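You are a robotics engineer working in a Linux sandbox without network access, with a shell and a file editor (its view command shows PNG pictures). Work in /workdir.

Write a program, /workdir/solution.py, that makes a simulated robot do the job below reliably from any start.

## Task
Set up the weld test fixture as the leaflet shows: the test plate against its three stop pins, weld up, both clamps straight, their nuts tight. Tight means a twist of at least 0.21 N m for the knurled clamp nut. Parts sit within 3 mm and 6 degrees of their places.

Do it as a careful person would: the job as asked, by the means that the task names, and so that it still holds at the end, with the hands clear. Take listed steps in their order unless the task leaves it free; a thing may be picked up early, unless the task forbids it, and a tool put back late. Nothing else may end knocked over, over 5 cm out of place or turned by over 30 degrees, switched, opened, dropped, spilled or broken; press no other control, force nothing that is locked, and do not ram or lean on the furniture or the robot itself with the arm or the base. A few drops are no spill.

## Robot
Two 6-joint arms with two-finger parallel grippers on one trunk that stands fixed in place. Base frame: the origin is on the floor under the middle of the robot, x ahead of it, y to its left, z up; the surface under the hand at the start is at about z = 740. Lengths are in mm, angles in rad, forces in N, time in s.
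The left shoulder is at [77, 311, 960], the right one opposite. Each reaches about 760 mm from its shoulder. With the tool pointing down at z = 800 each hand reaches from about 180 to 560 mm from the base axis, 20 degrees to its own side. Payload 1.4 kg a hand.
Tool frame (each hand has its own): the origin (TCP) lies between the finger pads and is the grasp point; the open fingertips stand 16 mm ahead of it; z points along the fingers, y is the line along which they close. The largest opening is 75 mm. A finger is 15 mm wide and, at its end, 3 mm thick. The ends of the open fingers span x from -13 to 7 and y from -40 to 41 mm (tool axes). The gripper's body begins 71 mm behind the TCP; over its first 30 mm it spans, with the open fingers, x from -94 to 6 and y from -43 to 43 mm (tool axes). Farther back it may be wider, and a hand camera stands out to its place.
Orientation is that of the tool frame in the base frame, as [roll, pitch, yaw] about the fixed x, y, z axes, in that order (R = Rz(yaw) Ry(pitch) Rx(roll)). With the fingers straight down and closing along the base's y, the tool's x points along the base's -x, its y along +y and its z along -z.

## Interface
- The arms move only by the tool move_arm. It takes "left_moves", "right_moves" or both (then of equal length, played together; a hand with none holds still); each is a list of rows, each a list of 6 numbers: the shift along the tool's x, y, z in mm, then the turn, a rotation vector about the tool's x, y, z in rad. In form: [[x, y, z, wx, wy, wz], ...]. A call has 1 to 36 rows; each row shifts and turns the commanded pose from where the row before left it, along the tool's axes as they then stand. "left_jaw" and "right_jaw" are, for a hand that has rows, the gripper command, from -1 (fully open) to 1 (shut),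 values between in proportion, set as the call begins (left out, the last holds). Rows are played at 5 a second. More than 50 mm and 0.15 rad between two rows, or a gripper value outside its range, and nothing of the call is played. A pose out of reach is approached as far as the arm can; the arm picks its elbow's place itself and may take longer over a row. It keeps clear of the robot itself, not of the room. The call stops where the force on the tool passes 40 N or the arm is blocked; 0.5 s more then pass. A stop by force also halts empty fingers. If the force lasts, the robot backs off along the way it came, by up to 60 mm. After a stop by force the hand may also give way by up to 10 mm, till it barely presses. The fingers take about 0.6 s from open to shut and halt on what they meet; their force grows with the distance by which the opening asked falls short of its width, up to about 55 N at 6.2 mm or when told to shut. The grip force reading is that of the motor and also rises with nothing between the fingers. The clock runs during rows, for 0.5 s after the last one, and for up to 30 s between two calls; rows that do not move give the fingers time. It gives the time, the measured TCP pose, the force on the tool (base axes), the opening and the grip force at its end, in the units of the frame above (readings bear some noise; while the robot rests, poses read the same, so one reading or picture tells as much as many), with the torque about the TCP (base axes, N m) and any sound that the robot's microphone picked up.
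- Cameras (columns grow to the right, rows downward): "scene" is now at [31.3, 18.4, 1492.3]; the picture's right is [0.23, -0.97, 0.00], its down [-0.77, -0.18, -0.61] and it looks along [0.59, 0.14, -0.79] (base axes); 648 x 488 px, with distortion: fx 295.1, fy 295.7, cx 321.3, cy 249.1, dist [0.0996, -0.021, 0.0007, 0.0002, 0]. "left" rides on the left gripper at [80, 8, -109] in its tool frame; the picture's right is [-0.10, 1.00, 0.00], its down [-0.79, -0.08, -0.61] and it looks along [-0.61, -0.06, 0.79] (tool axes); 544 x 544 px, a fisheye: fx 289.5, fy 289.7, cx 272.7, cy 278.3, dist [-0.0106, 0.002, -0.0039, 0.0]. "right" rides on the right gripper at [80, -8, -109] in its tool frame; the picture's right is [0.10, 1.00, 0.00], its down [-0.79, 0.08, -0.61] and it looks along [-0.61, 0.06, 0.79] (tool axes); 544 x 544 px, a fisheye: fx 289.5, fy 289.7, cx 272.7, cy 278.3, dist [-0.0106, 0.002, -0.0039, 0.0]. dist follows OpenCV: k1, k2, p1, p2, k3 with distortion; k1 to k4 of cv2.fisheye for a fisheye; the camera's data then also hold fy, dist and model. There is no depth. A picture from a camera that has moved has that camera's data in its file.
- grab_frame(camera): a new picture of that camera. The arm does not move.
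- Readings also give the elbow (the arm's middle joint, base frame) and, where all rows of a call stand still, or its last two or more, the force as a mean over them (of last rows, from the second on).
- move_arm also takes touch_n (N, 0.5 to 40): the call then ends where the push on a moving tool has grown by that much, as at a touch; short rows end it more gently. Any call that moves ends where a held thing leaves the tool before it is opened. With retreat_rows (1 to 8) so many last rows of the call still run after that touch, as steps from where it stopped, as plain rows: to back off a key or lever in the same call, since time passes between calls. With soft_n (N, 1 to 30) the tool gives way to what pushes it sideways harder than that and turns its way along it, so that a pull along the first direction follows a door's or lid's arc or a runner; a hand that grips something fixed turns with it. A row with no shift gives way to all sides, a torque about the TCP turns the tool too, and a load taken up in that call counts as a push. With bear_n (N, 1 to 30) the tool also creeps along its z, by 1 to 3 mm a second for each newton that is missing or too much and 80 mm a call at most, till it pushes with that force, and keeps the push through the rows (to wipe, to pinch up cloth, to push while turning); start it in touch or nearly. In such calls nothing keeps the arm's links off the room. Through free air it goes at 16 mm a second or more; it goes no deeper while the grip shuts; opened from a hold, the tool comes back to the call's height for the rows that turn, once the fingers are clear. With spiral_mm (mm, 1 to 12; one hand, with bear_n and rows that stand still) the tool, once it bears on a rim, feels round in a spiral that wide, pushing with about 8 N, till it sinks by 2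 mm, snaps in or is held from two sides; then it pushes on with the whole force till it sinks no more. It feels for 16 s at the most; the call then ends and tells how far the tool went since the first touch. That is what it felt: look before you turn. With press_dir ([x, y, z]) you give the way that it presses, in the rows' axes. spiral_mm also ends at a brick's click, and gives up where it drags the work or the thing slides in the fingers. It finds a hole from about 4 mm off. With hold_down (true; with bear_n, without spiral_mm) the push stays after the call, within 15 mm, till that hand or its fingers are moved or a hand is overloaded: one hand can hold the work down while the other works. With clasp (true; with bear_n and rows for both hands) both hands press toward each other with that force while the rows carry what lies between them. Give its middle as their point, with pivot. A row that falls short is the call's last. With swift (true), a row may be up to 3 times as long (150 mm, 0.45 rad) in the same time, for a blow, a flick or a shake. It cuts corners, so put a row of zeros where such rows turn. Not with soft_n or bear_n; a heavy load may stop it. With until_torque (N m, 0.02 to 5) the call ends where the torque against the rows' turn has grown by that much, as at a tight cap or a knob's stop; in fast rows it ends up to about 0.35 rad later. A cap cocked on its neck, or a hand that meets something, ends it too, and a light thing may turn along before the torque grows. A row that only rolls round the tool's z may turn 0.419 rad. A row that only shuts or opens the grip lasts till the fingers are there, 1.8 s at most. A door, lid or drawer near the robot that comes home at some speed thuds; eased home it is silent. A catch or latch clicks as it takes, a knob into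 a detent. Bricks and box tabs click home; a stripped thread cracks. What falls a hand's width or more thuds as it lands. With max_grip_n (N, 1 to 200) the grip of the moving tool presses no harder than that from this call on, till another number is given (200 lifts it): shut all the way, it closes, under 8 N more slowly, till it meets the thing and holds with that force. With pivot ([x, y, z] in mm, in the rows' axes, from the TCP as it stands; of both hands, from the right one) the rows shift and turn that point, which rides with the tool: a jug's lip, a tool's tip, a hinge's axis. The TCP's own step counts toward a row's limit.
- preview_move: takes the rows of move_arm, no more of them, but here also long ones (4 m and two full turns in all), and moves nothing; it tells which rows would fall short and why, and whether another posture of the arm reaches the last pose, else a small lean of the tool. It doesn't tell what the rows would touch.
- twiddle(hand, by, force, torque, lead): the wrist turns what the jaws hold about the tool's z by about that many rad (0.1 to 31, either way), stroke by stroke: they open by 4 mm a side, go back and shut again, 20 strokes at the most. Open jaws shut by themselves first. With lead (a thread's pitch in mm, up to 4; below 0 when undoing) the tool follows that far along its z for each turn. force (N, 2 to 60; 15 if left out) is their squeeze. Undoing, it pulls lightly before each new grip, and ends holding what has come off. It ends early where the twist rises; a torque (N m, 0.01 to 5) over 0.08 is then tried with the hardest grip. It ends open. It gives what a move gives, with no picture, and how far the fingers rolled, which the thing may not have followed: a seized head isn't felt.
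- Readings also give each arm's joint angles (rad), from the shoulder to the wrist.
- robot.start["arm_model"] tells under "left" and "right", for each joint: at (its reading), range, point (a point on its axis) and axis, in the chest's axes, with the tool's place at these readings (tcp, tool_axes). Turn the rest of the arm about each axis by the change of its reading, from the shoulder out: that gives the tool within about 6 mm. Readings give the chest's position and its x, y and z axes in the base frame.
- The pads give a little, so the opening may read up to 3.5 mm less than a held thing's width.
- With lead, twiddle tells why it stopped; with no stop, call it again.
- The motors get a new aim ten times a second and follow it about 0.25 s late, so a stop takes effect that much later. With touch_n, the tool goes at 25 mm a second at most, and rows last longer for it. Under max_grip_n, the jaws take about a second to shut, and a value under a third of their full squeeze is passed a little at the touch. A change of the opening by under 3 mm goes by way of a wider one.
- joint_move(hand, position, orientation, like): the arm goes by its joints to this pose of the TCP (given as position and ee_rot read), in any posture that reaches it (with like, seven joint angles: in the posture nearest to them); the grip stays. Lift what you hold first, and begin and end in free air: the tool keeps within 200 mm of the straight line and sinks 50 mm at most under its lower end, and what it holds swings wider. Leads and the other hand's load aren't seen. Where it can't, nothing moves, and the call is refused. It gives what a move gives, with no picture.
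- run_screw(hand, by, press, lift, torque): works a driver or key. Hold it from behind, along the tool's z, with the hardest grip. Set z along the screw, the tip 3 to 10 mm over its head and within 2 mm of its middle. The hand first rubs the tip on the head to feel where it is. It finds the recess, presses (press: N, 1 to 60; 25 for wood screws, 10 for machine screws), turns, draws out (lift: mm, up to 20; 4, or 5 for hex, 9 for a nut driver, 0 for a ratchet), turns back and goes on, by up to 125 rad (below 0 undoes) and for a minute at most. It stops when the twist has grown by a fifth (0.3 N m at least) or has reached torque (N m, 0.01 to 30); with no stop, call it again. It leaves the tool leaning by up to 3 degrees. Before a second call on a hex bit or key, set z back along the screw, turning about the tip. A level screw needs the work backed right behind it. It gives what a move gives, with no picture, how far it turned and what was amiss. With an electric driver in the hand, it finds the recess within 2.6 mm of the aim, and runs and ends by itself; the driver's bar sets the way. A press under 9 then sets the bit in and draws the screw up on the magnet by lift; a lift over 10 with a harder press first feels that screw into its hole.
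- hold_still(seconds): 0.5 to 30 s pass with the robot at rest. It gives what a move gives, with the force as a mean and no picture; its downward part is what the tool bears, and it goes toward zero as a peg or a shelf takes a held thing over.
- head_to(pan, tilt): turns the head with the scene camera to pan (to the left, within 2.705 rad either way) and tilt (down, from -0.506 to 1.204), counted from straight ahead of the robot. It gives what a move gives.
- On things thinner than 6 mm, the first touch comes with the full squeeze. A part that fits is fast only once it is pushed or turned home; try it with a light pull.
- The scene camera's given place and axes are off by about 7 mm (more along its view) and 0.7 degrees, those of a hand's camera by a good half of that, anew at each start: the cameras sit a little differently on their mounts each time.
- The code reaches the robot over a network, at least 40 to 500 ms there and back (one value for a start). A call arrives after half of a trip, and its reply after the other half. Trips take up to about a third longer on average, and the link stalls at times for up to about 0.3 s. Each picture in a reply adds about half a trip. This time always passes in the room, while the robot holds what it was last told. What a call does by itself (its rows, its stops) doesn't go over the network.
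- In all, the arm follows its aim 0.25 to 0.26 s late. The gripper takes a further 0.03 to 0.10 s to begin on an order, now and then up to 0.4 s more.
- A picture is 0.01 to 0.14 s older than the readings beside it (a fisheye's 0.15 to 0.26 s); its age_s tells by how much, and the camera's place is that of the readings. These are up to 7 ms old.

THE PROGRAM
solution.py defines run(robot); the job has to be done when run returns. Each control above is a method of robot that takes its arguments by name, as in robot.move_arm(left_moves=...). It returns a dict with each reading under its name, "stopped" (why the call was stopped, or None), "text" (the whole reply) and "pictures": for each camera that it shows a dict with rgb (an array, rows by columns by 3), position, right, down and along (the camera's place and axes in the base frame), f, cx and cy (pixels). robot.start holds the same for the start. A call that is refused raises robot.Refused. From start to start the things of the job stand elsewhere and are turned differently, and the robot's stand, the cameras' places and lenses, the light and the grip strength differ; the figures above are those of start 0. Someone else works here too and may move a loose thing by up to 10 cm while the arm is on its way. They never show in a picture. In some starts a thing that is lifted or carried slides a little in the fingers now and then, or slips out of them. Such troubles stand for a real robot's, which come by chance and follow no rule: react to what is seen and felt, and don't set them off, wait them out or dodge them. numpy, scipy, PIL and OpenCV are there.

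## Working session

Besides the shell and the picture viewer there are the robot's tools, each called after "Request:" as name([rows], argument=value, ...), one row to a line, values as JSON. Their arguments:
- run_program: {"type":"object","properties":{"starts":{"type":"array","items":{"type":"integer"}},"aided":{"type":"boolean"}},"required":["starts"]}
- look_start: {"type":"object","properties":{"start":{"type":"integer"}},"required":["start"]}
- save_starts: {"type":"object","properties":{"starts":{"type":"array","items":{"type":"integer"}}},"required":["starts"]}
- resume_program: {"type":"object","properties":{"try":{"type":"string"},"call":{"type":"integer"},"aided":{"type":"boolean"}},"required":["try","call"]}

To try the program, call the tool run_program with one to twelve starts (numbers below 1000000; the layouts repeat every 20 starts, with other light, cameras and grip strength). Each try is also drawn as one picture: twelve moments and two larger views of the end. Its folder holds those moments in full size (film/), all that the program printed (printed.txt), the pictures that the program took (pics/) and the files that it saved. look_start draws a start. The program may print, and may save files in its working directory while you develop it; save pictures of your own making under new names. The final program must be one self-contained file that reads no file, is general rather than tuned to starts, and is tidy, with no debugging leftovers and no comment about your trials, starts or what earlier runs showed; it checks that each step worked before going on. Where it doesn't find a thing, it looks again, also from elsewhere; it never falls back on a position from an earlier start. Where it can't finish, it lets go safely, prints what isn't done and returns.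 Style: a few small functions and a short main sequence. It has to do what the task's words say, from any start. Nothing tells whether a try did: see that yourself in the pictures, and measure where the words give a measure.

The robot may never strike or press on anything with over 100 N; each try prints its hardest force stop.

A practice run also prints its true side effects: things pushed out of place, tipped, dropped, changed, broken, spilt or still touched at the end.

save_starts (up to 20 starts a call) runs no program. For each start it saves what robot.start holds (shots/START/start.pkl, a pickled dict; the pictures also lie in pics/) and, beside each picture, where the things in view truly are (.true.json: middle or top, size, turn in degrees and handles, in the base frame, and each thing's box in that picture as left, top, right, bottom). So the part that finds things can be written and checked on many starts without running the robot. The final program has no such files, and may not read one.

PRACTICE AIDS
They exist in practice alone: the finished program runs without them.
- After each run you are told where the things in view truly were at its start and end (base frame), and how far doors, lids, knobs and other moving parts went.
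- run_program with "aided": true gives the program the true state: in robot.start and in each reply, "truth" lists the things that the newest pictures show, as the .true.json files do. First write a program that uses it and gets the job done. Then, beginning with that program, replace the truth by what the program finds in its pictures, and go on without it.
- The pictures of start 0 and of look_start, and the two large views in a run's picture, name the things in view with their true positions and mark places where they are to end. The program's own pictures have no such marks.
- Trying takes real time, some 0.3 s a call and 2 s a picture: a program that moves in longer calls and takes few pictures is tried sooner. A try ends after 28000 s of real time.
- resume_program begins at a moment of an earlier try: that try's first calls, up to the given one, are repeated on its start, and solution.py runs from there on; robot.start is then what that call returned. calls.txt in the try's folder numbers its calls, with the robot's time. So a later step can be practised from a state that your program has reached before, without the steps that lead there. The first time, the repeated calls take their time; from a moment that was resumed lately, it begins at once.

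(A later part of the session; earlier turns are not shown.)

```bash
cd /workdir && cat src/c_vision.py && cat dev/replay.py && grep -nE "look|DOUBT|mount|travel" runs/039_start140/log.txt | head -70
```

```text
# ---------------------------------------------------------------- fitting shapes to pictures

class View:
    """One picture with its lens and the camera's pose T."""

    def __init__(self, picture):
        self.rgb = picture["rgb"].astype(np.float32)
        self.focal = np.array([picture["f"], picture.get("fy", picture["f"])])
        self.centre = np.array([picture["cx"], picture["cy"]])
        self.fisheye = picture.get("model") == "fisheye"
        dist = list(picture.get("dist", [0] * 5))
        self.bend = (dist if self.fisheye else [dist[0], dist[1], dist[4]])[::-1] + [1]
        axes = np.array([picture["right"], picture["down"], picture["along"]]).T
        self.T = pose(rot(rotvec(axes)), picture["position"])
        self.hands, self.anchored = [], False

    @property
    def eye(self):
        return self.T[:3, 3]

    def project(self, points):
        local = apply(inv(self.T), points)
        off = norm(local[..., :2]) + 1e-9
        t = np.arctan2(off, local[..., 2])
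        t = np.minimum(t, 1.5) if self.fisheye else np.tan(np.minimum(t, 1.1))
        return local[..., :2] * (t * np.polyval(self.bend, t * t) / off)[..., None] * self.focal + self.centre

    def rays(self, pixels):
        bent = (np.asarray(pixels, float) - self.centre) / self.focal
        t = norm(bent)
        for _ in range(6):
            t = norm(bent) / np.polyval(self.bend, t * t)
        t = (t if self.fisheye else np.arctan(t))[..., None]
        return np.concatenate([unit(bent) * np.sin(t), np.cos(t)], -1) @ self.T[:3, :3].T

    def shows(self, pixels, border=4):
        inside = np.all((pixels > border) & (pixels < np.array(self.rgb.shape[1::-1]) - 1 - border), -1)
        return inside & (norm((pixels - self.centre) / self.focal) < (1.02 if self.fisheye else 9))

    def colours(self, pixels):
        return cv2.remap(self.rgb, pixels.astype(np.float32), None, cv2.INTER_CUBIC, borderMode=cv2.BORDER_REPLICATE)


def cast(eye, rays, bodies):
    """Depth and paint of what each ray meets first."""
    depth, paint = np.full(len(rays), np.inf), np.full(len(rays), PAINT["bench"])
    for body in bodies:
        local_eye, local_rays = apply(inv(body.T), eye), rays @ body.T[:3, :3]
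        for solid in body.solids + body.patches:
            reach, face = solid.hit(local_eye, local_rays, body.T[2, :3], 1.5 * (body.kind == "hand"))
            paint = np.where(reach < depth, face, paint)
            depth = np.minimum(depth, reach)
    return depth, paint


class Edges:
    """The visible edge points of some bodies, and how edge-like the picture is across each."""
    STEP = .5

    def __init__(self, view, bodies, scene, span):
        points, directions = map(np.vstack, zip(*(b.edges(view.eye) for b in bodies)))
        scene = list(dict.fromkeys([*bodies, *scene, *view.hands]))
        pixels, sight = view.project(points), points - view.eye
        keep = view.shows(pixels) & (cast(view.eye, unit(sight), scene)[0] > norm(sight) - 1.5)
        points, pixels = points[keep], pixels[keep]
        tangents = view.project(points + directions[keep]) - pixels
        normals = unit(tangents)[:, ::-1] * (1, -1)
        before, after = (cast(view.eye, view.rays(pixels + s * normals), scene)[1] for s in (-1.2, 1.2))
        keep = (before != after) & (np.maximum(before, after) < PAINT["hand"])
        self.view, self.points, self.pixels, self.normals = view, points[keep], pixels[keep], normals[keep]
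        self.before, self.after = before[keep], after[keep]
        self.weights = np.minimum(norm(tangents[keep]) / 1.2, 1) * np.where(self.before // 2 == self.after // 2, .4, 1)
        self.offsets = np.arange(-span, span + .1, self.STEP)
        self.score = self.strength = np.zeros((0, len(self.offsets)))
        if keep.any():
            self.rate()

    def rate(self):
        """Scores each offset by its contrast and by how well the colours on both sides fit."""
        offsets = np.arange(self.offsets[0] - 2, self.offsets[-1] + 2.1, self.STEP)
        line = self.pixels[:, None] + offsets[:, None] * self.normals[:, None]
        sideways = (self.normals[:, ::-1] * (1, -1))[:, None]
        profile = np.mean([self.view.colours(line + s * sideways) for s in (-1.5, -.5, .5, 1.5)], 0).clip(0)
        self.strength = norm(gaussian_filter1d(profile, 1.3, axis=1, order=1))[:, 4:-4] / self.STEP
        logs, palette = np.log(profile + 10), np.log(PALETTE + 10)
        wanted = (palette[self.after] - palette[self.before])[:, None]
        miss = logs[:, 8:] - logs[:, :-8] - wanted
        tint, wanted_tint = (norm(v - v.mean(-1, keepdims=True)) for v in (miss, wanted))
        light = .3 + np.abs(wanted.mean(-1)) * np.where(miss.mean(-1) * wanted.mean(-1) > 0, 1.2, .3) + .4 * wanted_tint
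        fit = np.exp(-.5 * (miss.mean(-1) / light) ** 2 - .5 * (tint / (.09 + .4 * wanted_tint + .06 * np.abs(wanted.mean(-1)))) ** 2)
        contrast = self.strength / (profile[:, 4:-4].mean(-1) + 40)
        peak = self.strength >= maximum_filter1d(self.strength, 5, axis=1)
        peak[:, [0, -1]] = False
        self.score = peak * fit * contrast ** 2 / (contrast ** 2 + .05 ** 2)

    def slopes(self, T):
        """How far each edge moves across itself for a twist along the axes of T."""
        moved = (apply(nudged(T, twist * 1e-4) @ inv(T), self.points) for twist in np.eye(6))
        return np.stack([np.sum((self.view.project(m) - self.pixels) * self.normals, 1) for m in moved], 1) * 1e4


def search(score, weights, offsets, slopes, centre, spread):
    """Coarse search for the twist that lays the most edge points on edges of the picture."""
    random, rows = np.random.default_rng(0), np.arange(len(score))
    best, seeds = centre, centre[None]
    for scale in (1.2, .6, .3, .15, .07):
        blur = max(np.sqrt(np.mean(np.sum((slopes * spread) ** 2, 1))) * scale * .3, .7) / Edges.STEP
        field = np.max([np.roll(score, k, 1) * np.exp(-.5 * (k / blur) ** 2)
                        for k in range(-int(2.5 * blur), int(2.5 * blur) + 1)], 0)
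        twists = seeds[random.integers(len(seeds), size=700)] + random.normal(size=(700, 6)) * spread * scale
        twists[0] = best
        columns = np.round((twists @ slopes.T - offsets[0]) / Edges.STEP).astype(int)
        merit = (field[rows, columns.clip(0, len(offsets) - 1)] * (columns >= 0) * (columns < len(offsets))) @ weights
        seeds = twists[np.argsort(.2 * np.sum(((twists - centre) / spread) ** 2, 1) - merit)[:8]]
        best = seeds[0]
    return best


def settle(score, strength, weights, offsets, slopes, twist, centre, spread):
    """Robust least squares on the nearest edges: the twist, its information and each point's agreement."""
    rows = np.arange(len(score))
    for width in (1.5, 1., .7, .5, .5):
        expected = slopes @ twist
        column = np.argmax(score * np.exp(-.5 * ((offsets - expected[:, None]) / (1.5 * width)) ** 2), 1)
        column = column.clip(1, len(offsets) - 2)
        a, b, c = (strength[rows, column + k] for k in (-1, 0, 1))
        found = offsets[column] + Edges.STEP * np.clip((c - a) / (2 * np.maximum(2 * b - a - c, 1e-6)), -.5, .5)
        trust = weights * score[rows, column] / (1 + ((found - expected) / width) ** 2) ** 2 / .4 ** 2
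        information = slopes.T @ (slopes * trust[:, None])
        twist = np.linalg.solve(information + np.diag(spread ** -2.), slopes.T @ (trust * found) + centre / spread ** 2)
    return twist, information, (np.abs(found - slopes @ twist) < 1.) & (score[rows, column] > .2)


class Fit:
    """Moves the bodies, or with of_camera the one view and its hand, until edges and pictures agree."""

    def __init__(self, views, bodies, scene, spread, of_camera=False, frame=None):
        movers = [views[0], *views[0].hands[:1]] if of_camera else bodies
        prior = frame = movers[-1].T if frame is None else frame
        links, spread = [inv(frame) @ m.T for m in movers], np.maximum(spread, 1e-5)
        self.share, self.count, self.information = 0., 0., np.zeros((6, 6))
        reach = np.max(spread[:3]) + np.max(spread[3:]) * (150 if of_camera else 30)
        nearest = max(min(norm(v.eye - frame[:3, 3]) for v in views), 100)
        for first, span in ((True, int(np.clip(800 * reach / nearest, 5, 45))), (False, 4), (False, 3)):
            sets = [Edges(view, bodies, scene, span) for view in views]
            score, strength, weights = (np.concatenate([getattr(e, name) for e in sets])
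                                        for name in ("score", "strength", "weights"))
            if len(weights) < 6:
                break
            slopes = np.vstack([e.slopes(frame) for e in sets]) * (-1 if of_camera else 1)
            centre, offsets = twist_between(frame, prior), sets[0].offsets
            twist = search(score, weights, offsets, slopes, centre, spread) if first else np.zeros(6)
            twist, self.information, agree = settle(score, strength, weights, offsets, slopes, twist, centre, spread)
            frame = nudged(frame, twist)
            for mover, link in zip(movers, links):
                mover.T = frame @ link
            self.count, self.share = weights @ agree, weights @ agree / weights.sum()
            #D self.sets, self.agree = sets, agree
        #D self.change = twist_between(prior, frame)
        #D fitted(self, views, bodies, of_camera)


"""Replays a run offline.  replay.py RUN [cur] [from to] : draws the fits between those calls into tmp/a.png"""
import sys,glob,pickle,cv2,numpy as np,os
sys.path.insert(0,'/workdir')
def records(d):
    R=[]
    with open(d+'/replies.pkl','rb') as f:
        while True:
            try: R.append(pickle.load(f))
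            except EOFError: return R
class End(BaseException): pass
class Replay:
    class Refused(Exception): pass
    def __init__(s,d,g,stop=1e9):
        s.R=records(d); s.d=d; s.i=0; s.g=g; s.stop=stop; s.start=s.R[0][2]
        s.pics=sorted(glob.glob(d+'/pics/*.png'),key=lambda p:int(os.path.basename(p).split('_')[0]))
        for c,p in s.start['pictures'].items(): p['rgb']=s.pic(c)
    def pic(s,c):
        p=next(p for p in s.pics if p.endswith(c+'.png')); s.pics.remove(p); return cv2.imread(p)[...,::-1].copy()
    def __getattr__(s,name):
        def call(**k):
            s.i+=1; s.g['_D']['n']+=1
            if s.i>=len(s.R) or s.g['_D']['n']>s.stop: raise End
            n,k0,r=s.R[s.i]
            if n!=name or set(k)!=set(k0): print('DIVERGED at',s.g['_D']['n'],name,n); raise End
            if isinstance(r,str): raise s.Refused(r)
            for c,p in r['pictures'].items(): p['rgb']=s.pic(c)
            s.g['_D']['n']+=r.get('extra',0)
            return r
        return call
def rundir(r): return glob.glob(f'/workdir/runs/{r}')[0] if glob.glob(f'/workdir/runs/{r}') else glob.glob(f'/workdir/runs/{r}*')[0]
def replay(run,stop=1e9,hook=None,source=None):
    d=rundir(run); g={'__name__':'sol'}; exec(source or open(d+'/solution.py').read(),g)
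    g['_D'].update(replay=True,logname='/workdir/tmp/replay.log')
    if hook: hook(g)
    try: g['_run'](Replay(d,g,stop))
    except (End,Exception) as e:
        tb=e.__traceback__; g['frames']={}
        while tb: g['frames'][tb.tb_frame.f_code.co_name]=tb.tb_frame.f_locals; tb=tb.tb_next
    return g
def draw(view,e,agree,size=320):
    lo,hi=e.pixels.min(0),e.pixels.max(0); c=(lo+hi)/2; w=max((hi-lo).max()*1.3,70); sc=size/w
    M=np.array([[sc,0,size/2-c[0]*sc],[0,sc,size/2-c[1]*sc]]); im=cv2.warpAffine((view.rgb.clip(0)/255)**.75*255,M,(size,size),flags=cv2.INTER_CUBIC).clip(0,255).astype(np.uint8)
    for p,a in zip(e.pixels,agree): cv2.circle(im,tuple(np.round((M@np.r_[p,1])*16).astype(int)),18,(0,255,0) if a else (255,0,0),-1,cv2.LINE_AA,4)
    return np.ascontiguousarray(im[::-1,::-1] if view.fisheye else im)
def sheet(ims,cols=4):
    while len(ims)%cols: ims.append(ims[0]*0)
    cv2.imwrite('/workdir/tmp/a.png',np.vstack([np.hstack(ims[i:i+cols]) for i in range(0,len(ims),cols)])[...,::-1])
if __name__=='__main__':
    a=sys.argv[2:]; lo,hi=int(a[0]),int(a[1]); ims=[]
    def hook(g):
        def fitted(fit,views,bodies,cam):
            if g['_D']['n']>=lo and (cam==('cam' in a) or 'all' in a) and hasattr(fit,'sets'):
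                k=0
                for e in fit.sets:
                    if len(e.pixels): im=draw(e.view,e,fit.agree[k:k+len(e.pixels)]); cv2.putText(im,'%d %.2f'%(g['_D']['n'],fit.share),(5,20),0,.6,(255,255,0),2); ims.append(im)
                    k+=len(e.pixels)
        g['fitted']=fitted
    replay(sys.argv[1],hi,hook); sheet(ims[:16])
3:2   travel left [330. 440. 920.] top 990 merit 10.0
4:5   travel left [330. 360. 920.] top 920 merit 10.0
5:8 mount left 0.75 [ 0.   0.5 -5.3 -0.8  0.   0. ]
6:8   travel left [413.2 262.5 932. ] top 932 merit 10.0
7:11   look left 0.79/143 [-0.3 -7.6  3.6 -0.  -0.2  0.5]
8:11   travel left [523.8 193.6 892. ] top 936 merit 10.0
9:14   look left 0.75/229 [1.  0.6 2.3 0.1 0.1 0.2]
10:14   travel left [484.8  93.2 892. ] top 894 merit 10.0
11:17   look left 0.90/310 [ 1.5  3.6 -1.5  1.2 -0.5  0.2]
12:17   travel left [573.6 214.1 892. ] top 892 merit 10.0
13:20   look left 0.71/217 [-0.1 -0.4  0.4 -0.1  0.3 -0. ]
14:20   travel left [384.1 162.3 882. ] top 893 merit 10.0
15:23   look left 0.86/159 [-0.3 -0.1  0.6  0.   0.  -0.1]
16:23   travel left [462.4 343.  892. ] top 892 merit 10.0
17:26   look left 0.77/97 [-0.2 -1.6  0.3 -0.1  0.1 -0.1]
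18:26   travel left [260. 460. 990.] top 990 merit 10.0
19:27   travel right [ 330. -440.  920.] top 990 merit 10.0
20:30   travel right [ 330. -360.  920.] top 920 merit 10.0
21:33 mount right 0.79 [ 1.   0.1  0.4 -1.2 -0.1 -0.3]
22:33   travel right [ 417.3 -177.4  932. ] top 932 merit 10.0
23:36   look right 0.64/129 [-0.7 15.6  4.3  3.1 -6.   1. ]
24:36   travel right [ 526.7 -106.4  892. ] top 936 merit 10.0
25:39   look right 0.58/158 [-0.3 -2.9  1.1 -0.4 -0.6  0. ]
26:39   travel right [485.7  -6.8 892. ] top 893 merit 10.0
27:42   DOUBT
28:42   look right 0.84/281 [  2.4 -18.4   1.2  -0.5   1.    1.4]
29:42   travel right [ 576.9 -125.9  892. ] top 893 merit 10.0
30:45   look right 0.53/159 [-1.7  1.8  2.8  0.5  0.2  0.4]
31:45   travel right [386.4 -77.7 882. ] top 894 merit 10.0
32:48   look right 0.67/124 [ 2.9 -3.2 -1.1 -0.4  0.1 -0.3]
33:48   travel right [ 468.1 -257.   892. ] top 892 merit 10.0
34:51   look right 0.77/72 [ 0.7 -1.2  0.4 -0.1 -0.2 -0.1]
35:51   travel right [ 260. -460.  990.] top 990 merit 8.0
48:55   travel left [442.9 227.9 846. ] top 990 merit 10.0
49:58   look left 0.81/164 [ 0.2  1.4  0.5 -0.   0.   0.1]
52:58   travel left [443.5 227.6 799.2] top 846 merit 4.0
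53:61   look left 0.78/102 [-0.8 -0.6 -0.4  0.   0.1 -0.1]
58:65   travel left [602.3   8.2 803.4] top 870 merit 4.0
60:66   travel right [ 561.7 -101.7  892.1] top 990 merit 8.0
61:69   DOUBT
62:69   look right 0.76/192 [  4.3 -13.1   1.5   1.    1.1   1.2]
63:70   look left 0.78/284 [-0.2 -0.   0.3  0.   0.1 -0. ]
65:74   look right 0.78/186 [ 0. -0. -0. -0.  0.  0.]
66:75   look left 0.78/271 [-0.4 -0.5  0.  -0.   0.  -0.1]
71:82   look left 0.85/302 [-0.2  0.4 -0.7  0.  -0.   0. ]
72:83   look right 0.78/192 [-0.  0. -0.  0.  0.  0.]
78:84   travel left [462.6 263.3 847.3] top 867 merit 4.0
79:88   look left 0.80/194 [-0.4 -0.9  0.7 -0.   0.  -0.1]
82:88   travel left [462.  263.3 800.1] top 848 merit 4.0
83:91   look left 0.77/155 [ 0.2  0.1 -0.   0.   0.   0. ]
88:95   travel left [623.   45.9 803.1] top 901 merit 4.0
90:98   look right 0.76/200 [-0.   0.1 -0.   0.   0.   0. ]
91:99   look left 0.79/350 [ 0.2  1.7  0.4 -0.1 -0.1  0.1]
93:103   look right 0.74/188 [-0.  0. -0.  0.  0.  0.]
94:104   look left 0.77/327 [-0.5 -0.5 -0.2  0.  -0.  -0.1]
99:112   look left 0.82/370 [-0.  -0.1 -0.1  0.  -0.  -0. ]
100:113   look right 0.74/193 [-0.  0.  0.  0.  0.  0.]
106:114   travel left [476.7 301.2 845.9] top 867 merit 6.4
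107:118   look left 0.79/177 [-0.7 -0.8 -0.2 -0.   0.1 -0.1]
110:118   travel left [476.2 301.6 798.7] top 846 merit 4.0
111:121   look left 0.77/118 [ 0.2 -0.2  0.  -0.  -0.   0. ]
116:125   travel left [598.7  82.8 802.1] top 886 merit 4.0
118:128   look right 0.75/184 [-0.  0. -0. -0.  0.  0.]
119:129   look left 0.79/288 [-0.8 -1.9  0.   0.   0.1 -0.2]
121:133   look right 0.75/181 [-0.  0. -0. -0.  0.  0.]
122:134   look left 0.70/267 [ 0.1  0.1  0.1 -0.  -0.   0. ]
127:141   look left 0.80/290 [ 0.2 -0.7 -0.5  0.   0.1 -0.1]
128:142   look right 0.76/187 [-0.  0. -0.  0.  0.  0.]
134:143   travel left [506.8 242.8 851.2] top 855 merit 0.2
135:147   look left 0.83/192 [-0.3 -1.4  0.   0.   0.1 -0.1]
```

```bash
cd /workdir && cat src/k_main.py src/j_steps.py src/g_survey.py
```

```text
# ---------------------------------------------------------------- getting over mishaps

def tumbles(part):
    """The ways in which a dropped part may lie on a level face."""
    def lying(x, y, span):
        return spun(resting(part, rot((x * DEG, y * DEG, 0))), span, 18)

    if part.kind in ROUND:
        return lying(0, 0, 2) + lying(0, 180, 2) + lying(0, 90, 360)
    span = 360 if part.kind == "clamp" else 180
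    return lying(0, 0, span) + lying(90, 0, span)


def weld_shows(view, scene, T):
    """How clearly a grey weld crosses the rust of a plate at T: below 0 if that face is plain, 0 if it is not in view."""
    points = apply(T, grid((0, -20, 20), range(-20, 21, 4), [13]).T)
    pixels, sight = view.project(points), points - view.eye
    seen = (cast(view.eye, unit(sight), scene + view.hands)[0] > norm(sight)) & (unit(sight) @ T[:3, 2] < -.12)
    redness = np.log(view.colours(pixels.reshape(3, -1, 2)).clip(0) + 8) @ (1, 0, -1)
    return (redness[1:].mean(0) - redness[0] - .17) @ (seen & view.shows(pixels)).reshape(3, -1).all(0)


def is_there(cell, part):
    """Looks at where the part seems to be from two sides, and if it is there, learns how it lies."""
    points, scene = patch_of(part.middle, .8 * part.solids[0].radius), cell.without(part)
    views = [look_closely(cell, points)]
    views.append(look_closely(cell, points, views[0].eye))
    quality = pin_down(views, scene, part, tumbles(part))
    both_ways = part.T, turned(part.T, part.T[:3, 0] * np.pi, part.middle)
    if part.kind == "plate":
        #D note("  weld", [[round(weld_shows(view, scene, T), 2) for view in views] for T in both_ways], part.T[:3, 2])
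        part.T = max(both_ways, key=lambda T: .2 * T[2, 2] + sum(weld_shows(view, scene, T) for view in views))
    elif part.kind in ("clamp", "washer", "shield"):  # these are the same either way up
        part.T = max(both_ways, key=lambda T: T[2, 2])
    return quality > .43


def find_again(cell, part, seat):
    """Looks for a part where it was, at its seat, and then all over the bench, however it may have come to lie."""
    views, refuted, last_seen, rest = [], [], part.T, part.T if part.last_rest is None else part.last_rest
    cell.things = cell.without(part)
    views.append(look_closely(cell, patch_of((*last_seen[:2, 3], BENCH_Z + BLOCK), 70)))
    for part.T in (rest, *(stances(seat) if part.kind == "shield" else [seat])):
        if norm(part.T[:2, 3] - last_seen[:2, 3]) < 25 and refit(cell, views, [part], 3., 2.) > .7:
            return cell.things.append(part)
    part.holder = None
    for view in itertools.chain(views, overviews(cell)):
        quality, T = Evidence(view, cell.things + refuted).find(part, tumbles(part))
        if quality > .05:
            part.T = T
            refuted.append(make(part.kind, T))
            if is_there(cell, part):
                #D note("  FOUND", part.T[:3, 3], part.T[:3, 2] * 100)
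                return cell.things.append(part)
    part.T = last_seen
    raise Trouble(f"the {part.kind} is not to be found")


def is_at(seat, part):
    """Whether the part lies so near its seat that the second half of its step can bring it home."""
    across, above, lean = dict(plate=(15, 2.8, 3), nut=(3, 12, 8), shield=(10, 10, 9)).get(part.kind, (2.8, 2.8, 9))
    offset = part.T[:3, 3] - seat[:3, 3]
    return part.T[2, 2] > np.cos(lean * DEG) and norm(offset[:2]) < across and -2.8 < offset[2] < above


def free_hands(cell, keep=None):
    for arm in cell.arms:
        if arm.held and arm.held.kind != keep:
            put_aside(cell, arm)
        elif not arm.held and arm.T[2, 3] < BENCH_Z + 110:
            let_go(arm)


def recover(cell, part, seat):
    """Gets the hands free and the places of things known again; tells whether the part is at its seat."""
    free_hands(cell, keep="shield")
    if cell.right.held:
        return False
    find_moved(cell, *([] if part.holder else [part]))
    find_again(cell, part, seat)
    return is_at(seat, part)


def do_step(cell, kind, place, put, finish):
    part, seat = next(b for b in cell.without(*cell.placed) if b.kind == kind), cell.fixture.T @ place
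    #D note("STEP", kind, place[:3, 3])
    for attempt in range(ATTEMPTS):
        try:
            if not (attempt and recover(cell, part, seat)):
                put(cell, part, seat)
            finish(cell, part, seat)
            #D note("  RESULT", kind, tw(seat, part.T))
            return cell.placed.append(part)
        except (Trouble, cell.robot.Refused) as trouble:
            print(f"Trying again: {trouble}.")
            #D note("TROUBLE", trouble, [f.name for f in _tb.extract_tb(trouble.__traceback__)])
    raise Trouble(f"the {kind} could not be set")


# ---------------------------------------------------------------- the job

ATTEMPTS = 7
#D ATTEMPTS = 5
STEPS = [*((kind, flat(*hole), set_round, check_round) for kind in PEGS for hole in HOLES[kind]),
         ("plate", flat(0, 0, 14, np.pi / 2), set_plate, seat_plate),
         *(("clamp", flat(0, side * STUD_Y, 26, -side * np.pi / 2), set_clamp, straighten) for side in (1, -1)),
         *(("washer", flat(0, side * STUD_Y, 38), set_round, check_round) for side in (1, -1)),
         *(("nut", flat(0, side * STUD_Y, 46), set_round, tighten) for side in (1, -1)),
         ("shield", flat(SLOT_X, 0, 0, np.pi / 2), set_shield, seat_shield)]


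def assemble(cell):
    for step in STEPS:
        #D if any(step is done for done in STEPS[:len(cell.placed)]): continue
        do_step(cell, *step)
        #D checkpoint(cell, step[0])
    for stand, home in cell.displaced.items():
        turn_back(cell, stand, home)


def clear_hands(cell):
    for action in (free_hands, lambda c: c.park(c.right), lambda c: c.park(c.left)) * 2:
        with contextlib.suppress(Trouble, cell.robot.Refused):
            action(cell)


def run(robot):
    #D cell = restore(robot, RESUME)[0] if RESUME else Cell(robot); """
    cell = Cell(robot)
    #D """
    try:
        #D if not RESUME: survey(cell); checkpoint(cell, "survey")
        #D """
        survey(cell)
        #D """
        assemble(cell)
        print("The fixture is set up.")
    except (Trouble, robot.Refused) as trouble:
        print(f"Stopped: {trouble}. Not done:", ", ".join(step[0] for step in STEPS[len(cell.placed):]) or "tidying up")
    clear_hands(cell)
# ---------------------------------------------------------------- the leaflet's steps

TIGHT = .21


def turn_from(seat, part):
    return wrap(yaw_of(part.T) - yaw_of(seat), 2 * np.pi if part.kind == "clamp" else np.pi)


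def set_round(cell, part, seat):
    """A peg goes into its hole, a washer over its stud, and a nut onto the start of the thread."""
    height = seat[2, 3] - cell.fixture.T[2, 3]
    rest = THREAD_TOP if part.kind == "nut" else height
    arm, goal = bring(cell, part, raised(seat, rest - height) @ YAWS)
    mate(cell, arm, goal, SHANK if part.kind in PEGS else STUD_TOP - rest)


def check_round(cell, part, seat):
    inspect(cell, part, [seat], 1., 2.)
    if norm(part.T[:3, 3] - seat[:3, 3]) > 2.8:
        raise Trouble(f"a {part.kind} is not seated")


def set_plate(cell, part, seat):
    """Lays the plate on its buttons a little short of the pins, leaning it as far as reach demands."""
    lean, turn, flip = grid(np.arange(0, 22, 3) * DEG, np.arange(-10, 11, 5) * DEG, (0, np.pi))
    goals = np.array([turned(flat(-4.5 - 30 * abs(t), -6 - 15 * abs(t), 14, np.pi / 2 + t + f), (0, -b, 0), (-18, 0, 14))
                      for b, t, f in zip(lean, turn, flip)])
    arm, goal = bring(cell, part, cell.fixture.T @ goals, (lean / .15) ** 2 + (turn / .08) ** 2)
    #D note("  plate goal", tw(seat, goal))
    hover(cell, arm, goal, 13)
    steady(cell, arm, goal, 13)
    set_down(arm, goal)


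def seat_plate(cell, part, seat):
    """Pushes the plate against the two pins behind it and the one at its left end."""
    guesses = [flat(*part.T[:2, 3], seat[2, 3], yaw_of(seat) + turn_from(seat, part))]
    for attempt in range(12):
        inspect(cell, part, guesses, 3.5)
        gaps = part.solids[0].distance(apply(inv(part.T) @ cell.fixture.T, at_height(HOLES["pin"], 20))) - WIDTH["pin"] / 2
        #D note("  gaps", gaps, tw(seat, part.T))
        if gaps.max() < (1.3 if part in cell.placed else .3) + .12 * attempt:
            return
        if gaps[:2].max() > gaps[2] or gaps[:2].min() > 2:
            along = np.clip(8 * (gaps[1] - gaps[0]), -20, 20)
            push(cell, part, (along + gaps[2], 25, 7), yaw_of(cell.fixture.T), np.interp(along, (-26, 26), gaps[:2]) + 2)
        else:
            push(cell, part, (-55, 17, 7), yaw_of(seat), gaps[2] + 2, slant=-.25)
        guesses = [seat, seat @ flat(-gaps[2]), part.T]
    raise Trouble("the plate does not lie against its pins")


def set_clamp(cell, part, seat):
    turns = np.arange(-36, 37, 4) * DEG
    arm, goal = bring(cell, part, np.array([seat @ flat(yaw=t) for t in turns]), np.abs(turns) * 4)
    mate(cell, arm, goal, STUD_TOP - 26)


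def straighten(cell, part, seat):
    """Turns a clamp about its stud by pushing on whichever end stands out to the front."""
    front, extra, turn, guesses = -np.sign(seat[0, 1]), 0., np.inf, [part.T]
    for attempt in range(9):
        inspect(cell, part, guesses + [seat], 4.)
        turn, before = turn_from(seat, part) - .7 * DEG, turn  # the nut will drag it a little clockwise
        #D note("  clamp", tw(seat, part.T))
        if abs(turn) < (2.2 + .2 * attempt + (part in cell.placed)) * DEG:
            return
        extra, lever = extra + .6 if turn / before > .6 else 0., -32 if turn * front < 0 else 16
        play = np.clip(1 + front * twist_between(seat, part.T)[1], 0, 2)
        push(cell, part, (lever, 11 * front, 8), yaw_of(seat) + turn / 2 - front * np.pi / 2, .9 * abs(lever * turn) + play + extra)
        guesses = [seat @ flat(yaw=turn * .6)]
    raise Trouble("a clamp is not straight")


def around(nut_pose, heading, tilt):
    """Tool poses that have the nut's rim well between the pads."""
    return aimed(apply(nut_pose, (0, 0, 13)), heading, tilt) @ pose(p=(-1, 0, -8))


def plan_stroke(cell, nut, seat):
    """The arm, tilt and headings of the longest easy clockwise stroke around a nut."""
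    tilts, headings, strokes = np.arange(25, 58, 4) * DEG, np.arange(147, -148, -7) * DEG, []
    for arm in cell.arms:
        for tilt, costs in zip(tilts, effort(cell, arm, around(seat, headings, tilts[:, None]), 44, cell.without(nut))):
            runs = itertools.groupby(range(len(headings)), lambda i: costs[i] < 3.5)
            strokes += [(arm, tilt, headings[list(run)]) for easy, run in runs if easy]
    if max((len(stroke[2]) for stroke in strokes), default=0) < 4:
        raise Trouble("a nut is out of reach")
    return max(strokes, key=lambda stroke: len(stroke[2]) - 10 * stroke[1])


def strokes(cell, nut, seat, way):
    """Turns a nut down (way 1) or up (way -1); after each stroke, yields the arm and the nut's height over its seat."""
    arm, tilt, headings = plan_stroke(cell, nut, seat)
    #D note("  strokes", way, arm.side, tilt / DEG, headings[[0, -1]] / DEG)
    height, swept = nut.T[2, 3] - seat[2, 3], headings[::way]
    for stroke in range(int(14 * 2 * np.pi / np.ptp(headings))):
        nut.T, anew = raised(seat, height), stroke == 0 or arm.stopped
        if anew:
            cell.travel(arm, raised(around(nut.T, swept[-1], tilt), 25), 44)
            cell.park(arm.other)
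            cell.look(arm)
        arm.move(*around(nut.T, swept[::-1], tilt), step=8 if anew else 16, opening=44, wait=2, free=False)
        if stroke % 3 == 0 and refit(cell, [cell.look(arm)], [nut], .4, 1.5):
            height = max(nut.T[2, 3] - seat[2, 3], 0)
        swept, squeeze = (headings[::way], 32) if height > .6 else (headings[::way][:11], 200)
        arc = around(raised(seat, height), swept, tilt)
        arm.move(arc[0], arc[0], *arc, step=16, opening=0, free=False, max_grip_n=squeeze)
        #D note("  stroke", stroke, "h %.1f" % height, tw(arc[-1], arm.T), arm.torque[2], arm.opening)
        height = max(height - way * PITCH * np.ptp(swept) / (2 * np.pi), 0)
        yield arm, height


def run_down(cell, nut, seat):
    """Turns the nut until it is down and has withstood more than the twist asked."""
    twists, firm = [.1] * 9, 0
    for arm, height in strokes(cell, nut, seat, 1):
        twists.append(arm.torque[2])
        twist = twists[-1] - np.median(twists)  # less the joints' friction
        firm += (height < 1.2) * (3 if twist > 2 * TIGHT else twist > TIGHT or "force" in str(arm.stopped))
        if firm >= 3:
            break
    let_go(arm, 14)
    watch(cell, arm, nut)
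    check_round(cell, nut, seat)
    if firm < 3:
        raise Trouble("a nut does not get tight")


def has_stayed(cell, part, seat):
    inspect(cell, part, [part.T], 4.)
    #D note("  after", part.kind, tw(seat, part.T))
    return abs(turn_from(seat, part)) < 4.8 * DEG and norm(part.T[:2, 3] - seat[:2, 3]) < 2.6


def tighten(cell, nut, seat):
    """Tightens a nut on a plate and a clamp that lie right; if it drags them out of place, slackens it again."""
    beneath = [(part, cell.fixture.T @ place, finish) for part, (kind, place, _, finish) in zip(cell.placed, STEPS)
               if kind == "plate" or (kind == "clamp" and norm(part.T[:2, 3] - seat[:2, 3]) < 20)]
    for part, place, finish in beneath:
        finish(cell, part, place)
    run_down(cell, nut, seat)
    if not all(has_stayed(cell, part, place) for part, place, _ in beneath):
        let_go(next(arm for arm, height in strokes(cell, nut, seat, -1) if height > 1), 14)
        raise Trouble("a nut has dragged its clamp or the plate along")


# ---------------------------------------------------------------- the survey

def spun(rest, span, step=10):
    return [flat(yaw=a * DEG) @ rest for a in range(-span // 2, span // 2, step)]


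RESTS = dict(fixture=spun(flat(z=BLOCK), 80), shield=spun(flat(z=8), 180), rack=spun(flat(z=BLOCK), 180),
             plate=spun(flat(), 180), clamp=spun(flat(), 360), nut=[flat()], washer=[flat()])
QUALITY = dict(fixture=.3, plate=.3, clamp=.3, shield=.17, rack=.17, nut=.15, washer=.15)


def overviews(cell):
    """Pictures of the bench from the head, then from the hands."""
    for arm in cell.arms:
        cell.park(arm)
    for pan in (0, -.3, .3):
        yield cell.scene_picture(pan)
    for stand in [b for b in cell.things if b.kind == "stand"]:
        for aside in (30, -30):
            yield look_closely(cell, patch_of(stand.T[:3, 3] + (55, aside, -BLOCK), 25))
    for y, x in itertools.product((-260, 0, 260), (400, 620)) if cell.calibrated else ():
        yield look_closely(cell, patch_of((x, y, BENCH_Z), 130))


def together(cell, body):
    """The body and, if it is a holder or sits in one, all else that moves with it; the holder comes last."""
    holder = body.holder or body
    return [b for b in cell.things if b.holder is holder] + [holder]


def find_leaflet(view, fixture):
    """The leaflet leans behind the fixture, where its white margin stands out most from all around it."""
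    board, light = make("leaflet"), cv2.GaussianBlur(np.log(view.rgb.min(-1) + 20), (3, 3), 0)
    corners, middle = board.solids[0].corners[[0, 3, 7, 4]], board.solids[0].middle
    rim = along_edges(corners, np.roll(corners, -1, 0), 20)[0] - middle
    poses = fixture.T @ np.array([flat(x, y, -BLOCK, yaw * DEG)
                                  for x, y, yaw in itertools.product(range(100, 270, 6), range(-180, 181, 6), range(-9, 10, 3))])
    inside, outside = (cv2.remap(light, view.project(np.einsum("nij,pj->npi", poses[:, :3, :3], middle + rim * size)
                                                     + poses[:, None, :3, 3]).astype(np.float32), None, cv2.INTER_LINEAR)
                       for size in (.96, 1.04))
    board.T = poses[np.tanh(2 * (inside - outside)).sum(1).argmax()]
    #D note("  leaflet", tw(fixture.T, board.T))
    return board


def enter(cell, view, body):
    """Enters a newly found thing among the known ones, and with it what stands behind, under or in it."""
    cell.things.append(body)
    if body.kind == "fixture":
        cell.things.append(find_leaflet(view, body))
    if body.kind == "shield":
        body.holder = make("stand", raised(body.T, 14))
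        cell.things.append(body.holder)
    if body.kind == "rack":
        evidence = Evidence(view, cell.things)
        for hole in RACK_HOLES:
            pegs = [make(kind, body.T @ flat(*hole)) for kind in PEGS]
            cell.things.append(max(pegs, key=lambda peg: evidence.match(peg, 2)[1]))
            cell.things[-1].holder = body


def relocate(cell, body, T):
    """Gives a known thing, and all that moves with it, a new place."""
    members = together(cell, body)
    turn = wrap(yaw_of(T) - yaw_of(body.T), np.pi if len(members) > 1 else 2 * np.pi)
    motion = flat(*T[:3, 3], turn) @ pose(p=-body.T[:3, 3])
    #D note("  MOVED", body.kind, tw(body.T, motion @ body.T))
    for member in members:
        member.T = motion @ member.T


def locate(cell, bodies):
    """Finds things that stand on the bench, from as many viewpoints as it takes."""
    for view in overviews(cell):
        for body in list(bodies):
            unknown = [member for b in bodies for member in together(cell, b)]
            quality, T = Evidence(view, cell.without(*unknown), grounds=["bench"]).find(body, RESTS[body.kind])
            if quality < QUALITY[body.kind]:
                continue
            bodies.remove(body)
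            if body in cell.things:
                relocate(cell, body, T)
            else:
                body.T = T
                enter(cell, view, body)
        if not bodies:
            return
    raise Trouble("not found: " + ", ".join(body.kind for body in bodies))


def survey(cell):
    locate(cell, [cell.fixture])
    for arm in cell.arms:
        cell.find_mount(arm)
        cell.calibrate(arm)
        cell.park(arm)
    cell.calibrated = True
    locate(cell, [make(kind) for kind in ("shield", "rack", "plate", "clamp", "clamp", "nut", "nut", "washer", "washer")])


def find_moved(cell, *ignored):
    """Looks over the bench, and finds those loose things anew that have left their places."""
    loose = [b for b in cell.without(cell.fixture, *cell.placed, *ignored) if b.kind in RESTS]
    evidence = Evidence(next(overviews(cell)), cell.without(*(m for b in loose for m in together(cell, b))))
    #D note("  presence", [(b.kind, "%.2f" % evidence.match(b, 6)[1]) for b in loose])
    gone = [b for b in loose if evidence.match(b, 6)[1] < 1.4 * QUALITY[b.kind]]
    if gone:
        with contextlib.suppress(Trouble):  # each is looked for more closely when its turn comes
            locate(cell, gone)
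```

```bash
cd /workdir && export OMP_NUM_THREADS=1 OPENBLAS_NUM_THREADS=1 && rm -f tmp/a.png && time python3 dev/replay.py 039_start140 34 51 cam
```

```text
real	0m5.104s
user	0m4.656s
sys	0m0.368s
```

View /workdir/tmp/a.png

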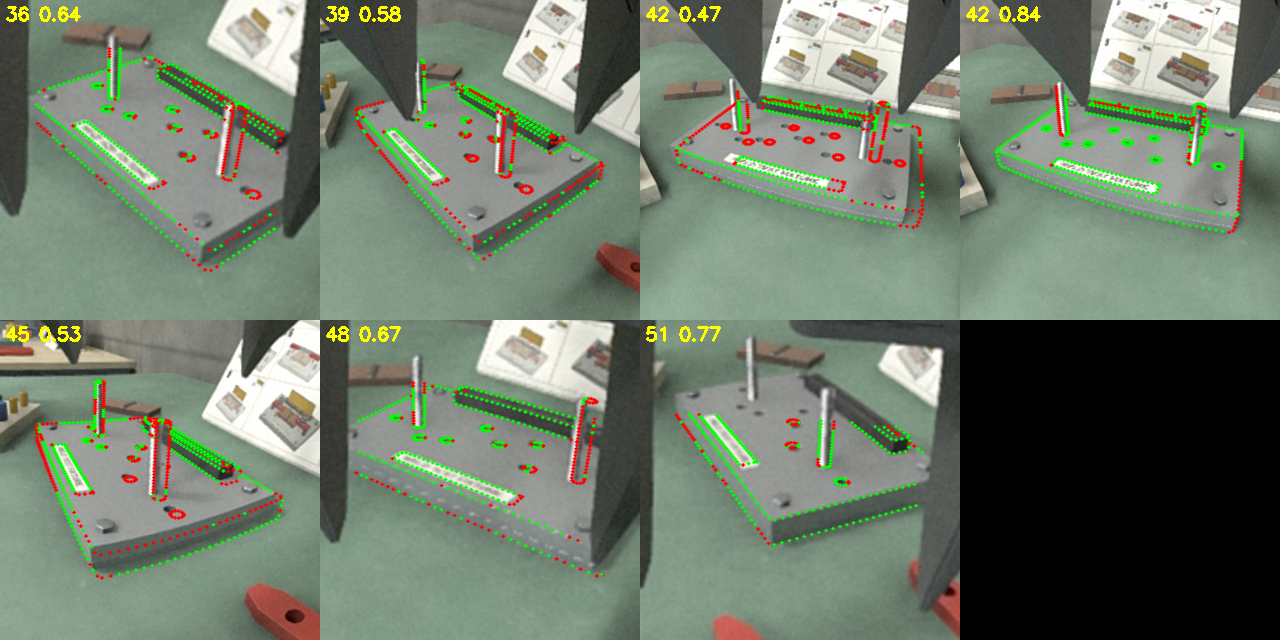

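```bash
cd /workdir && ls runs | wc -l && ls -d runs/0[12]*/replies.pkl runs/039*/replies.pkl 2>/dev/null | wc -l && for d in runs/02[0-57]_start* runs/039_start*; do [ -f $d/log.txt ] && echo "$(basename $d) L $(grep ' look left' $d/log.txt | head -6 | awk '{print $4}' | cut -d/ -f1 | tr '\n' ' ') R $(grep ' look right' $d/log.txt | head -6 | awk '{print $4}' | cut -d/ -f1| tr '\n' ' ') doubts $(grep -c DOUBT $d/log.txt)"; done; cat src/a_geometry.py
```

```text
178
136
020_start60 L 0.89 0.89 0.93 0.84 0.93 0.95  R 0.78 0.89 0.87 0.82 0.92 0.92  doubts 0
020_start61 L 0.91 0.89 0.91 0.85 0.95 0.97  R 0.86 0.87 0.91 0.84 0.93 0.92  doubts 0
020_start62 L 0.75 0.70 0.85 0.71 0.85 0.72  R 0.79 0.79 0.86 0.73 0.84 0.88  doubts 0
020_start63 L 0.92 0.92 0.92 0.86 0.90 0.97  R 0.90 0.85 0.87 0.81 0.89 0.89  doubts 0
020_start64 L 0.75 0.68 0.70 0.69 0.79 0.70  R 0.72 0.75 0.79 0.75 0.82 0.78  doubts 0
020_start65 L False 0.72 0.80 0.69 0.82 0.74  R 0.77 0.78 0.80 0.76 0.83 0.86  doubts 0
020_start66 L 0.92 0.87 0.93 0.90 0.94 0.88  R 0.88 0.79 0.87 0.80 0.86 0.88  doubts 0
020_start67 L 0.71 0.61 0.70 0.64 0.75 0.71  R 0.74 0.78 0.75 0.73 0.81 0.82  doubts 0
020_start69 L 0.91 0.92 0.95 0.87 0.88 0.97  R 0.93 0.87 0.92 0.80 0.91 0.94  doubts 0
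020_start76 L 0.87 0.93 0.94 0.85 0.95 0.93  R 0.89 0.85 0.92 0.82 0.92 0.94  doubts 0
020_start78 L 0.77 0.76 0.88 0.70 0.85 0.84  R 0.82 0.83 0.86 0.80 0.91 0.87  doubts 0
020_start79 L 0.77 0.79 0.89 0.74 0.90 0.77  R 0.83 0.75 0.84 0.76 0.90 0.87  doubts 0
021_start82 L 0.70 0.71 0.85 0.71 0.85 0.73  R 0.58 0.79 0.86 0.75 0.79 0.84  doubts 0
021_start87 L 0.90 0.88 0.92 0.85 0.93 0.93  R 0.98 0.85 0.90 0.82 0.91 0.98  doubts 0
021_start88 L 0.85 0.86 0.93 0.83 0.91 0.94  R 0.89 0.87 0.92 0.84 0.91 0.93  doubts 0
021_start90 L 0.72 0.70 0.71 0.66 0.78 0.69  R 0.72 0.65 0.68 0.67 0.76 0.78  doubts 0
021_start91 L 0.88 0.91 0.93 0.86 0.95 0.98  R 0.87 0.88 0.91 0.85 0.93 0.93  doubts 0
021_start92 L 0.88 0.84 0.92 0.87 0.94 0.87  R 0.88 0.79 0.91 0.84 0.89 0.89  doubts 0
021_start93 L 0.87 0.81 0.92 0.85 0.94 0.84  R 0.95 0.79 0.91 0.81 0.94 0.88  doubts 0
021_start94 L 0.86 0.88 0.94 0.82 0.94 0.97  R 0.87 0.88 0.93 0.84 0.91 0.91  doubts 0
021_start95 L 0.79 0.83 0.87 0.82 0.91 0.82  R 0.81 0.76 0.84 0.77 0.83 0.83  doubts 0
021_start97 L 0.88 0.82 0.92 0.88 0.91 0.84  R 0.89 0.86 0.91 0.82 0.90 0.84  doubts 0
021_start98 L 0.90 0.85 0.93 0.83 0.96 0.95  R 0.93 0.87 0.90 0.81 0.94 0.96  doubts 0
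021_start99 L 0.96 0.88 0.93 0.85 0.94 0.96  R 0.97 0.85 0.92 0.88 0.95 0.98  doubts 0
022_start35 L 0.87 0.86 0.92 0.85 0.93 0.94  R 0.87 0.83 0.89 0.75 0.83 0.90  doubts 0
022_start39 L 0.96 0.93 0.88 0.89 0.97 0.99  R 0.91 0.88 0.91 0.90 0.92 0.97  doubts 0
022_start49 L 0.90 0.89 0.90 0.85 0.91 0.97  R 0.90 0.89 0.90 0.83 0.90 0.88  doubts 0
022_start60 L 0.92 0.87 0.92 0.86 0.90 0.96  R 0.88 0.89 0.92 0.81 0.91 0.89  doubts 0
022_start61 L 0.92 0.90 0.92 0.89 0.96 0.96  R 0.85 0.92 0.90 0.84 0.93 0.92  doubts 0
022_start82 L 0.71 0.71 0.83 0.73 0.83 0.69  R 0.58 0.79 0.88 0.75 0.81 0.83  doubts 0
022_start88 L 0.86 0.86 0.92 0.85 0.92 0.94  R 0.87 0.89 0.90 0.84 0.92 0.94  doubts 0
022_start90 L 0.70 0.66 0.72 0.70 0.80 0.68  R 0.73 0.64 0.70 0.69 0.76 0.80  doubts 0
022_start92 L 0.86 0.84 0.91 0.86 0.91 0.89  R 0.88 0.81 0.91 0.84 0.90 0.89  doubts 0
022_start93 L 0.87 0.83 0.92 0.85 0.93 0.83  R 0.95 0.78 0.91 0.85 0.91 0.89  doubts 0
022_start97 L 0.89 0.82 0.92 0.89 0.91 0.85  R 0.88 0.85 0.93 0.82 0.91 0.83  doubts 0
022_start98 L 0.91 0.86 0.93 0.83 0.97 0.98  R 0.95 0.87 0.89 0.80 0.94 0.95  doubts 0
023_start20 L 0.92 0.88 0.91 0.88 0.94 0.99  R 0.90 0.88 0.88 0.82 0.95 0.92  doubts 0
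023_start26 L 0.89 0.92 0.92 0.86 0.94 0.97  R 0.88 0.87 0.89 0.86 0.92 0.96  doubts 0
023_start33 L 0.96 0.90 0.93 0.85 0.96 0.97  R 0.96 0.87 0.92 0.81 0.95 0.95  doubts 0
023_start60 L 0.91 0.88 0.93 0.85 0.92 0.94  R 0.87 0.89 0.92 0.83 0.92 0.90  doubts 0
023_start64 L 0.73 0.66 0.73 0.64 0.76 0.73  R 0.72 0.75 0.78 0.73 0.82 0.78  doubts 0
023_start69 L 0.91 0.92 0.93 0.89 0.91 0.95  R 0.91 0.88 0.89 0.80 0.93 0.94  doubts 0
023_start79 L 0.77 0.80 0.91 0.72 0.87 0.76  R 0.83 0.77 0.85 0.75 0.90 0.87  doubts 0
023_start90 L 0.72 0.66 0.71 0.66 0.81 0.73  R 0.75 0.65 0.71 0.66 0.77 0.80  doubts 0
023_start92 L 0.87 0.86 0.92 0.86 0.93 0.89  R 0.88 0.80 0.90 0.84 0.89 0.87  doubts 0
023_start93 L 0.85 0.84 0.94 0.85 0.95 0.85  R 0.93 0.77 0.89 0.82 0.91 0.87  doubts 0
024_start100 L 0.92 0.89 0.94 0.87 0.94 0.94  R 0.86 0.81 0.88 0.77 0.87 0.91  doubts 0
024_start101 L 0.97 0.90 0.89 0.90 0.95 0.98  R 0.89 0.93 0.89 0.91 0.98 0.97  doubts 0
024_start102 L 0.96 0.88 0.92 0.85 0.94 0.95  R 0.84 0.85 0.88 0.78 0.89 0.94  doubts 0
024_start103 L 0.95 0.90 0.92 0.86 0.94 0.99  R 0.90 0.90 0.87 0.83 0.92 0.92  doubts 1
024_start104 L 0.94 0.91 0.92 0.84 0.96 0.95  R 0.85 0.87 0.89 0.89 0.95 0.92  doubts 0
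024_start105 L 0.85 0.86 0.93 0.87 0.94 0.87  R 0.87 0.82 0.91 0.85 0.93 0.86  doubts 0
024_start106 L 0.97 0.90 0.92 0.88 0.98 0.98  R 0.87 0.81 0.90 0.79 0.88 0.95  doubts 0
024_start107 L 0.77 0.75 0.87 0.74 0.91 0.82  R 0.85 0.79 0.86 0.75 0.82 0.84  doubts 0
024_start108 L 0.82 0.84 0.83 0.82 0.90 0.82  R 0.76 0.72 0.81 0.73 0.85 0.73  doubts 0
024_start109 L 0.72 0.74 0.79 0.77 0.77 0.80  R 0.79 0.77 0.85 0.72 0.87 0.84  doubts 0
024_start110 L 0.79 0.86 0.83 0.80 0.87 0.80  R 0.72 0.72 0.78 0.72 0.84 False  doubts 0
024_start111 L 0.87 0.89 0.91 0.86 0.97 0.97  R 0.89 0.88 0.90 0.84 0.98 0.93  doubts 0
025_start112 L 0.97 0.93 0.93 0.85 0.97 0.99  R 0.88 0.80 0.89 0.77 0.85 0.94  doubts 0
025_start113 L 0.76 0.78 0.88 0.73 0.86 0.79  R 0.89 0.83 0.91 0.80 0.88 0.91  doubts 1
025_start114 L 0.76 0.84 0.91 0.73 0.86 0.88  R 0.75 0.78 0.82 0.73 0.80 0.85  doubts 3
025_start115 L 0.88 0.86 0.95 0.90 0.95 0.92  R 0.90 0.78 0.91 0.80 0.91 0.89  doubts 0
025_start116 L 0.55 0.80 0.88 0.75 0.88 0.82  R 0.75 0.75 0.80 0.72 0.78 0.80  doubts 0
025_start117 L 0.93 0.89 0.92 0.86 0.95 0.90  R 0.89 0.89 0.93 0.78 0.92 0.90  doubts 0
025_start118 L 0.90 0.89 0.94 0.82 0.97 0.99  R 0.90 0.86 0.91 0.85 0.93 0.92  doubts 0
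025_start119 L 0.96 0.88 0.93 0.88 0.94 0.96  R 0.91 0.81 0.90 0.83 0.92 0.91  doubts 1
025_start120 L 0.96 0.84 0.94 0.86 0.95 0.92  R 0.88 0.75 0.88 0.79 0.97 0.89  doubts 0
025_start121 L 0.96 0.92 0.91 0.86 0.96 0.99  R 0.88 0.87 0.89 0.79 0.93 0.96  doubts 0
025_start123 L 0.89 0.84 0.87 0.80 0.87 0.93  R 0.89 0.91 0.92 0.87 0.94 0.96  doubts 1
025_start124 L 0.95 0.88 0.93 0.86 0.98 0.96  R 0.92 0.89 0.92 0.80 0.90 0.93  doubts 0
027_start134 L 0.87 0.88 0.92 0.84 0.95 0.97  R 0.92 0.84 0.90 0.80 0.90 0.93  doubts 1
039_start136 L 0.76 0.78 0.88 0.75 0.88 0.76  R 0.84 0.80 0.85 0.79 0.91 0.88  doubts 1
039_start139 L 0.98 0.89 0.92 0.88 0.96 0.97  R 0.91 0.87 0.90 0.81 0.94 0.91  doubts 0
039_start140 L 0.79 0.75 0.90 0.71 0.86 0.77  R 0.64 0.58 0.84 0.53 0.67 0.77  doubts 15
039_start141 L 0.91 0.89 0.91 0.86 0.94 0.97  R 0.86 0.90 0.90 0.81 0.91 0.92  doubts 0
039_start143 L 0.84 0.83 0.91 0.82 0.87 0.89  R 0.97 0.78 0.82 0.76 0.96 0.96  doubts 0
039_start144 L 0.95 0.89 0.93 0.83 0.95 0.98  R 0.90 0.89 0.90 0.79 0.92 0.90  doubts 0
039_start145 L 0.78 0.69 0.78 0.67 0.79 0.74  R 0.76 0.75 0.75 0.76 0.77 0.80  doubts 0
039_start147 L 0.91 0.89 0.93 0.84 0.93 0.96  R 0.95 0.87 0.90 0.79 0.92 0.98  doubts 0
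039_start150 L 0.91 0.92 0.94 0.85 0.98 0.95  R 0.91 0.86 0.89 0.77 0.92 0.91  doubts 0
039_start152 L 0.89 0.91 0.93 0.85 0.94 0.97  R 0.88 0.86 0.90 0.80 0.91 0.92  doubts 0
039_start153 L 0.69 0.68 0.74 0.67 0.78 0.76  R 0.68 0.71 0.71 0.72 0.77 0.81  doubts 0
039_start154 L 0.85 0.88 0.96 0.87 0.96 0.96  R 0.89 0.87 0.89 0.81 0.89 0.88  doubts 0
"""Sets up the weld test fixture in the leaflet's order, guided by the hand cameras."""
import contextlib
import itertools

import cv2
import numpy as np
from scipy.ndimage import gaussian_filter1d, maximum_filter1d
from scipy.spatial.transform import Rotation

DEG = np.pi / 180
UP = np.array([0., 0., 1.])


class Trouble(Exception):
    """A step did not work."""


class Lost(Trouble):
    """A part is not where it was thought to be."""

    def __init__(self, part):
        super().__init__(f"the {part.kind} is not where it was")


# ---------------------------------------------------------------- rigid poses

def pose(R=np.eye(3), p=(0, 0, 0)):
    T = np.zeros(np.broadcast_shapes(np.shape(R)[:-2], np.shape(p)[:-1]) + (4, 4))
    T[..., :3, :3], T[..., :3, 3], T[..., 3, 3] = R, p, 1
    return T


def inv(T):
    return pose(T[:3, :3].T, -T[:3, :3].T @ T[:3, 3])


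def apply(T, points):
    return np.asarray(points, float) @ T[:3, :3].T + T[:3, 3]


def rot(vector):
    return cv2.Rodrigues(np.asarray(vector, float))[0]


def rotvec(R):
    return Rotation.from_matrix(R).as_rotvec()


def norm(v):
    return np.linalg.norm(v, axis=-1)


def unit(v):
    return v / (norm(v)[..., None] + 1e-12)


def best_of(candidates):
    """The candidate whose first entry is the greatest."""
    return max(candidates, key=lambda candidate: candidate[0])


def wrap(angle, period=2 * np.pi):
    return (angle + period / 2) % period - period / 2


def flat(x=0., y=0., z=0., yaw=0.):
    return pose(rot(UP * yaw), (x, y, z))


def yaw_of(T):
    return np.arctan2(T[1, 0], T[0, 0])


def plumb(T):
    return flat(*T[:3, 3], yaw_of(T))


def shifted(T, shift):
    return pose(T[..., :3, :3], T[..., :3, 3] + shift)


def turned(T, turn, about):
    R = rot(turn)
    return pose(R, about - R @ about) @ T


def nudged(T, twist):
    """T shifted and turned along its own axes."""
    return T @ pose(rot(twist[3:]), twist[:3])


def twist_between(A, B):
    D = inv(A) @ B
    return np.r_[D[:3, 3], rotvec(D[:3, :3])]


def aimed(point, heading, tilt):
    """Tool poses with level jaws whose fingers lean from straight down toward the heading."""
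    angles = np.stack(np.broadcast_arrays(heading, np.pi - tilt), -1)
    return pose(Rotation.from_euler("ZY", angles.reshape(-1, 2)).as_matrix().reshape(angles.shape[:-1] + (3, 3)), point)
```

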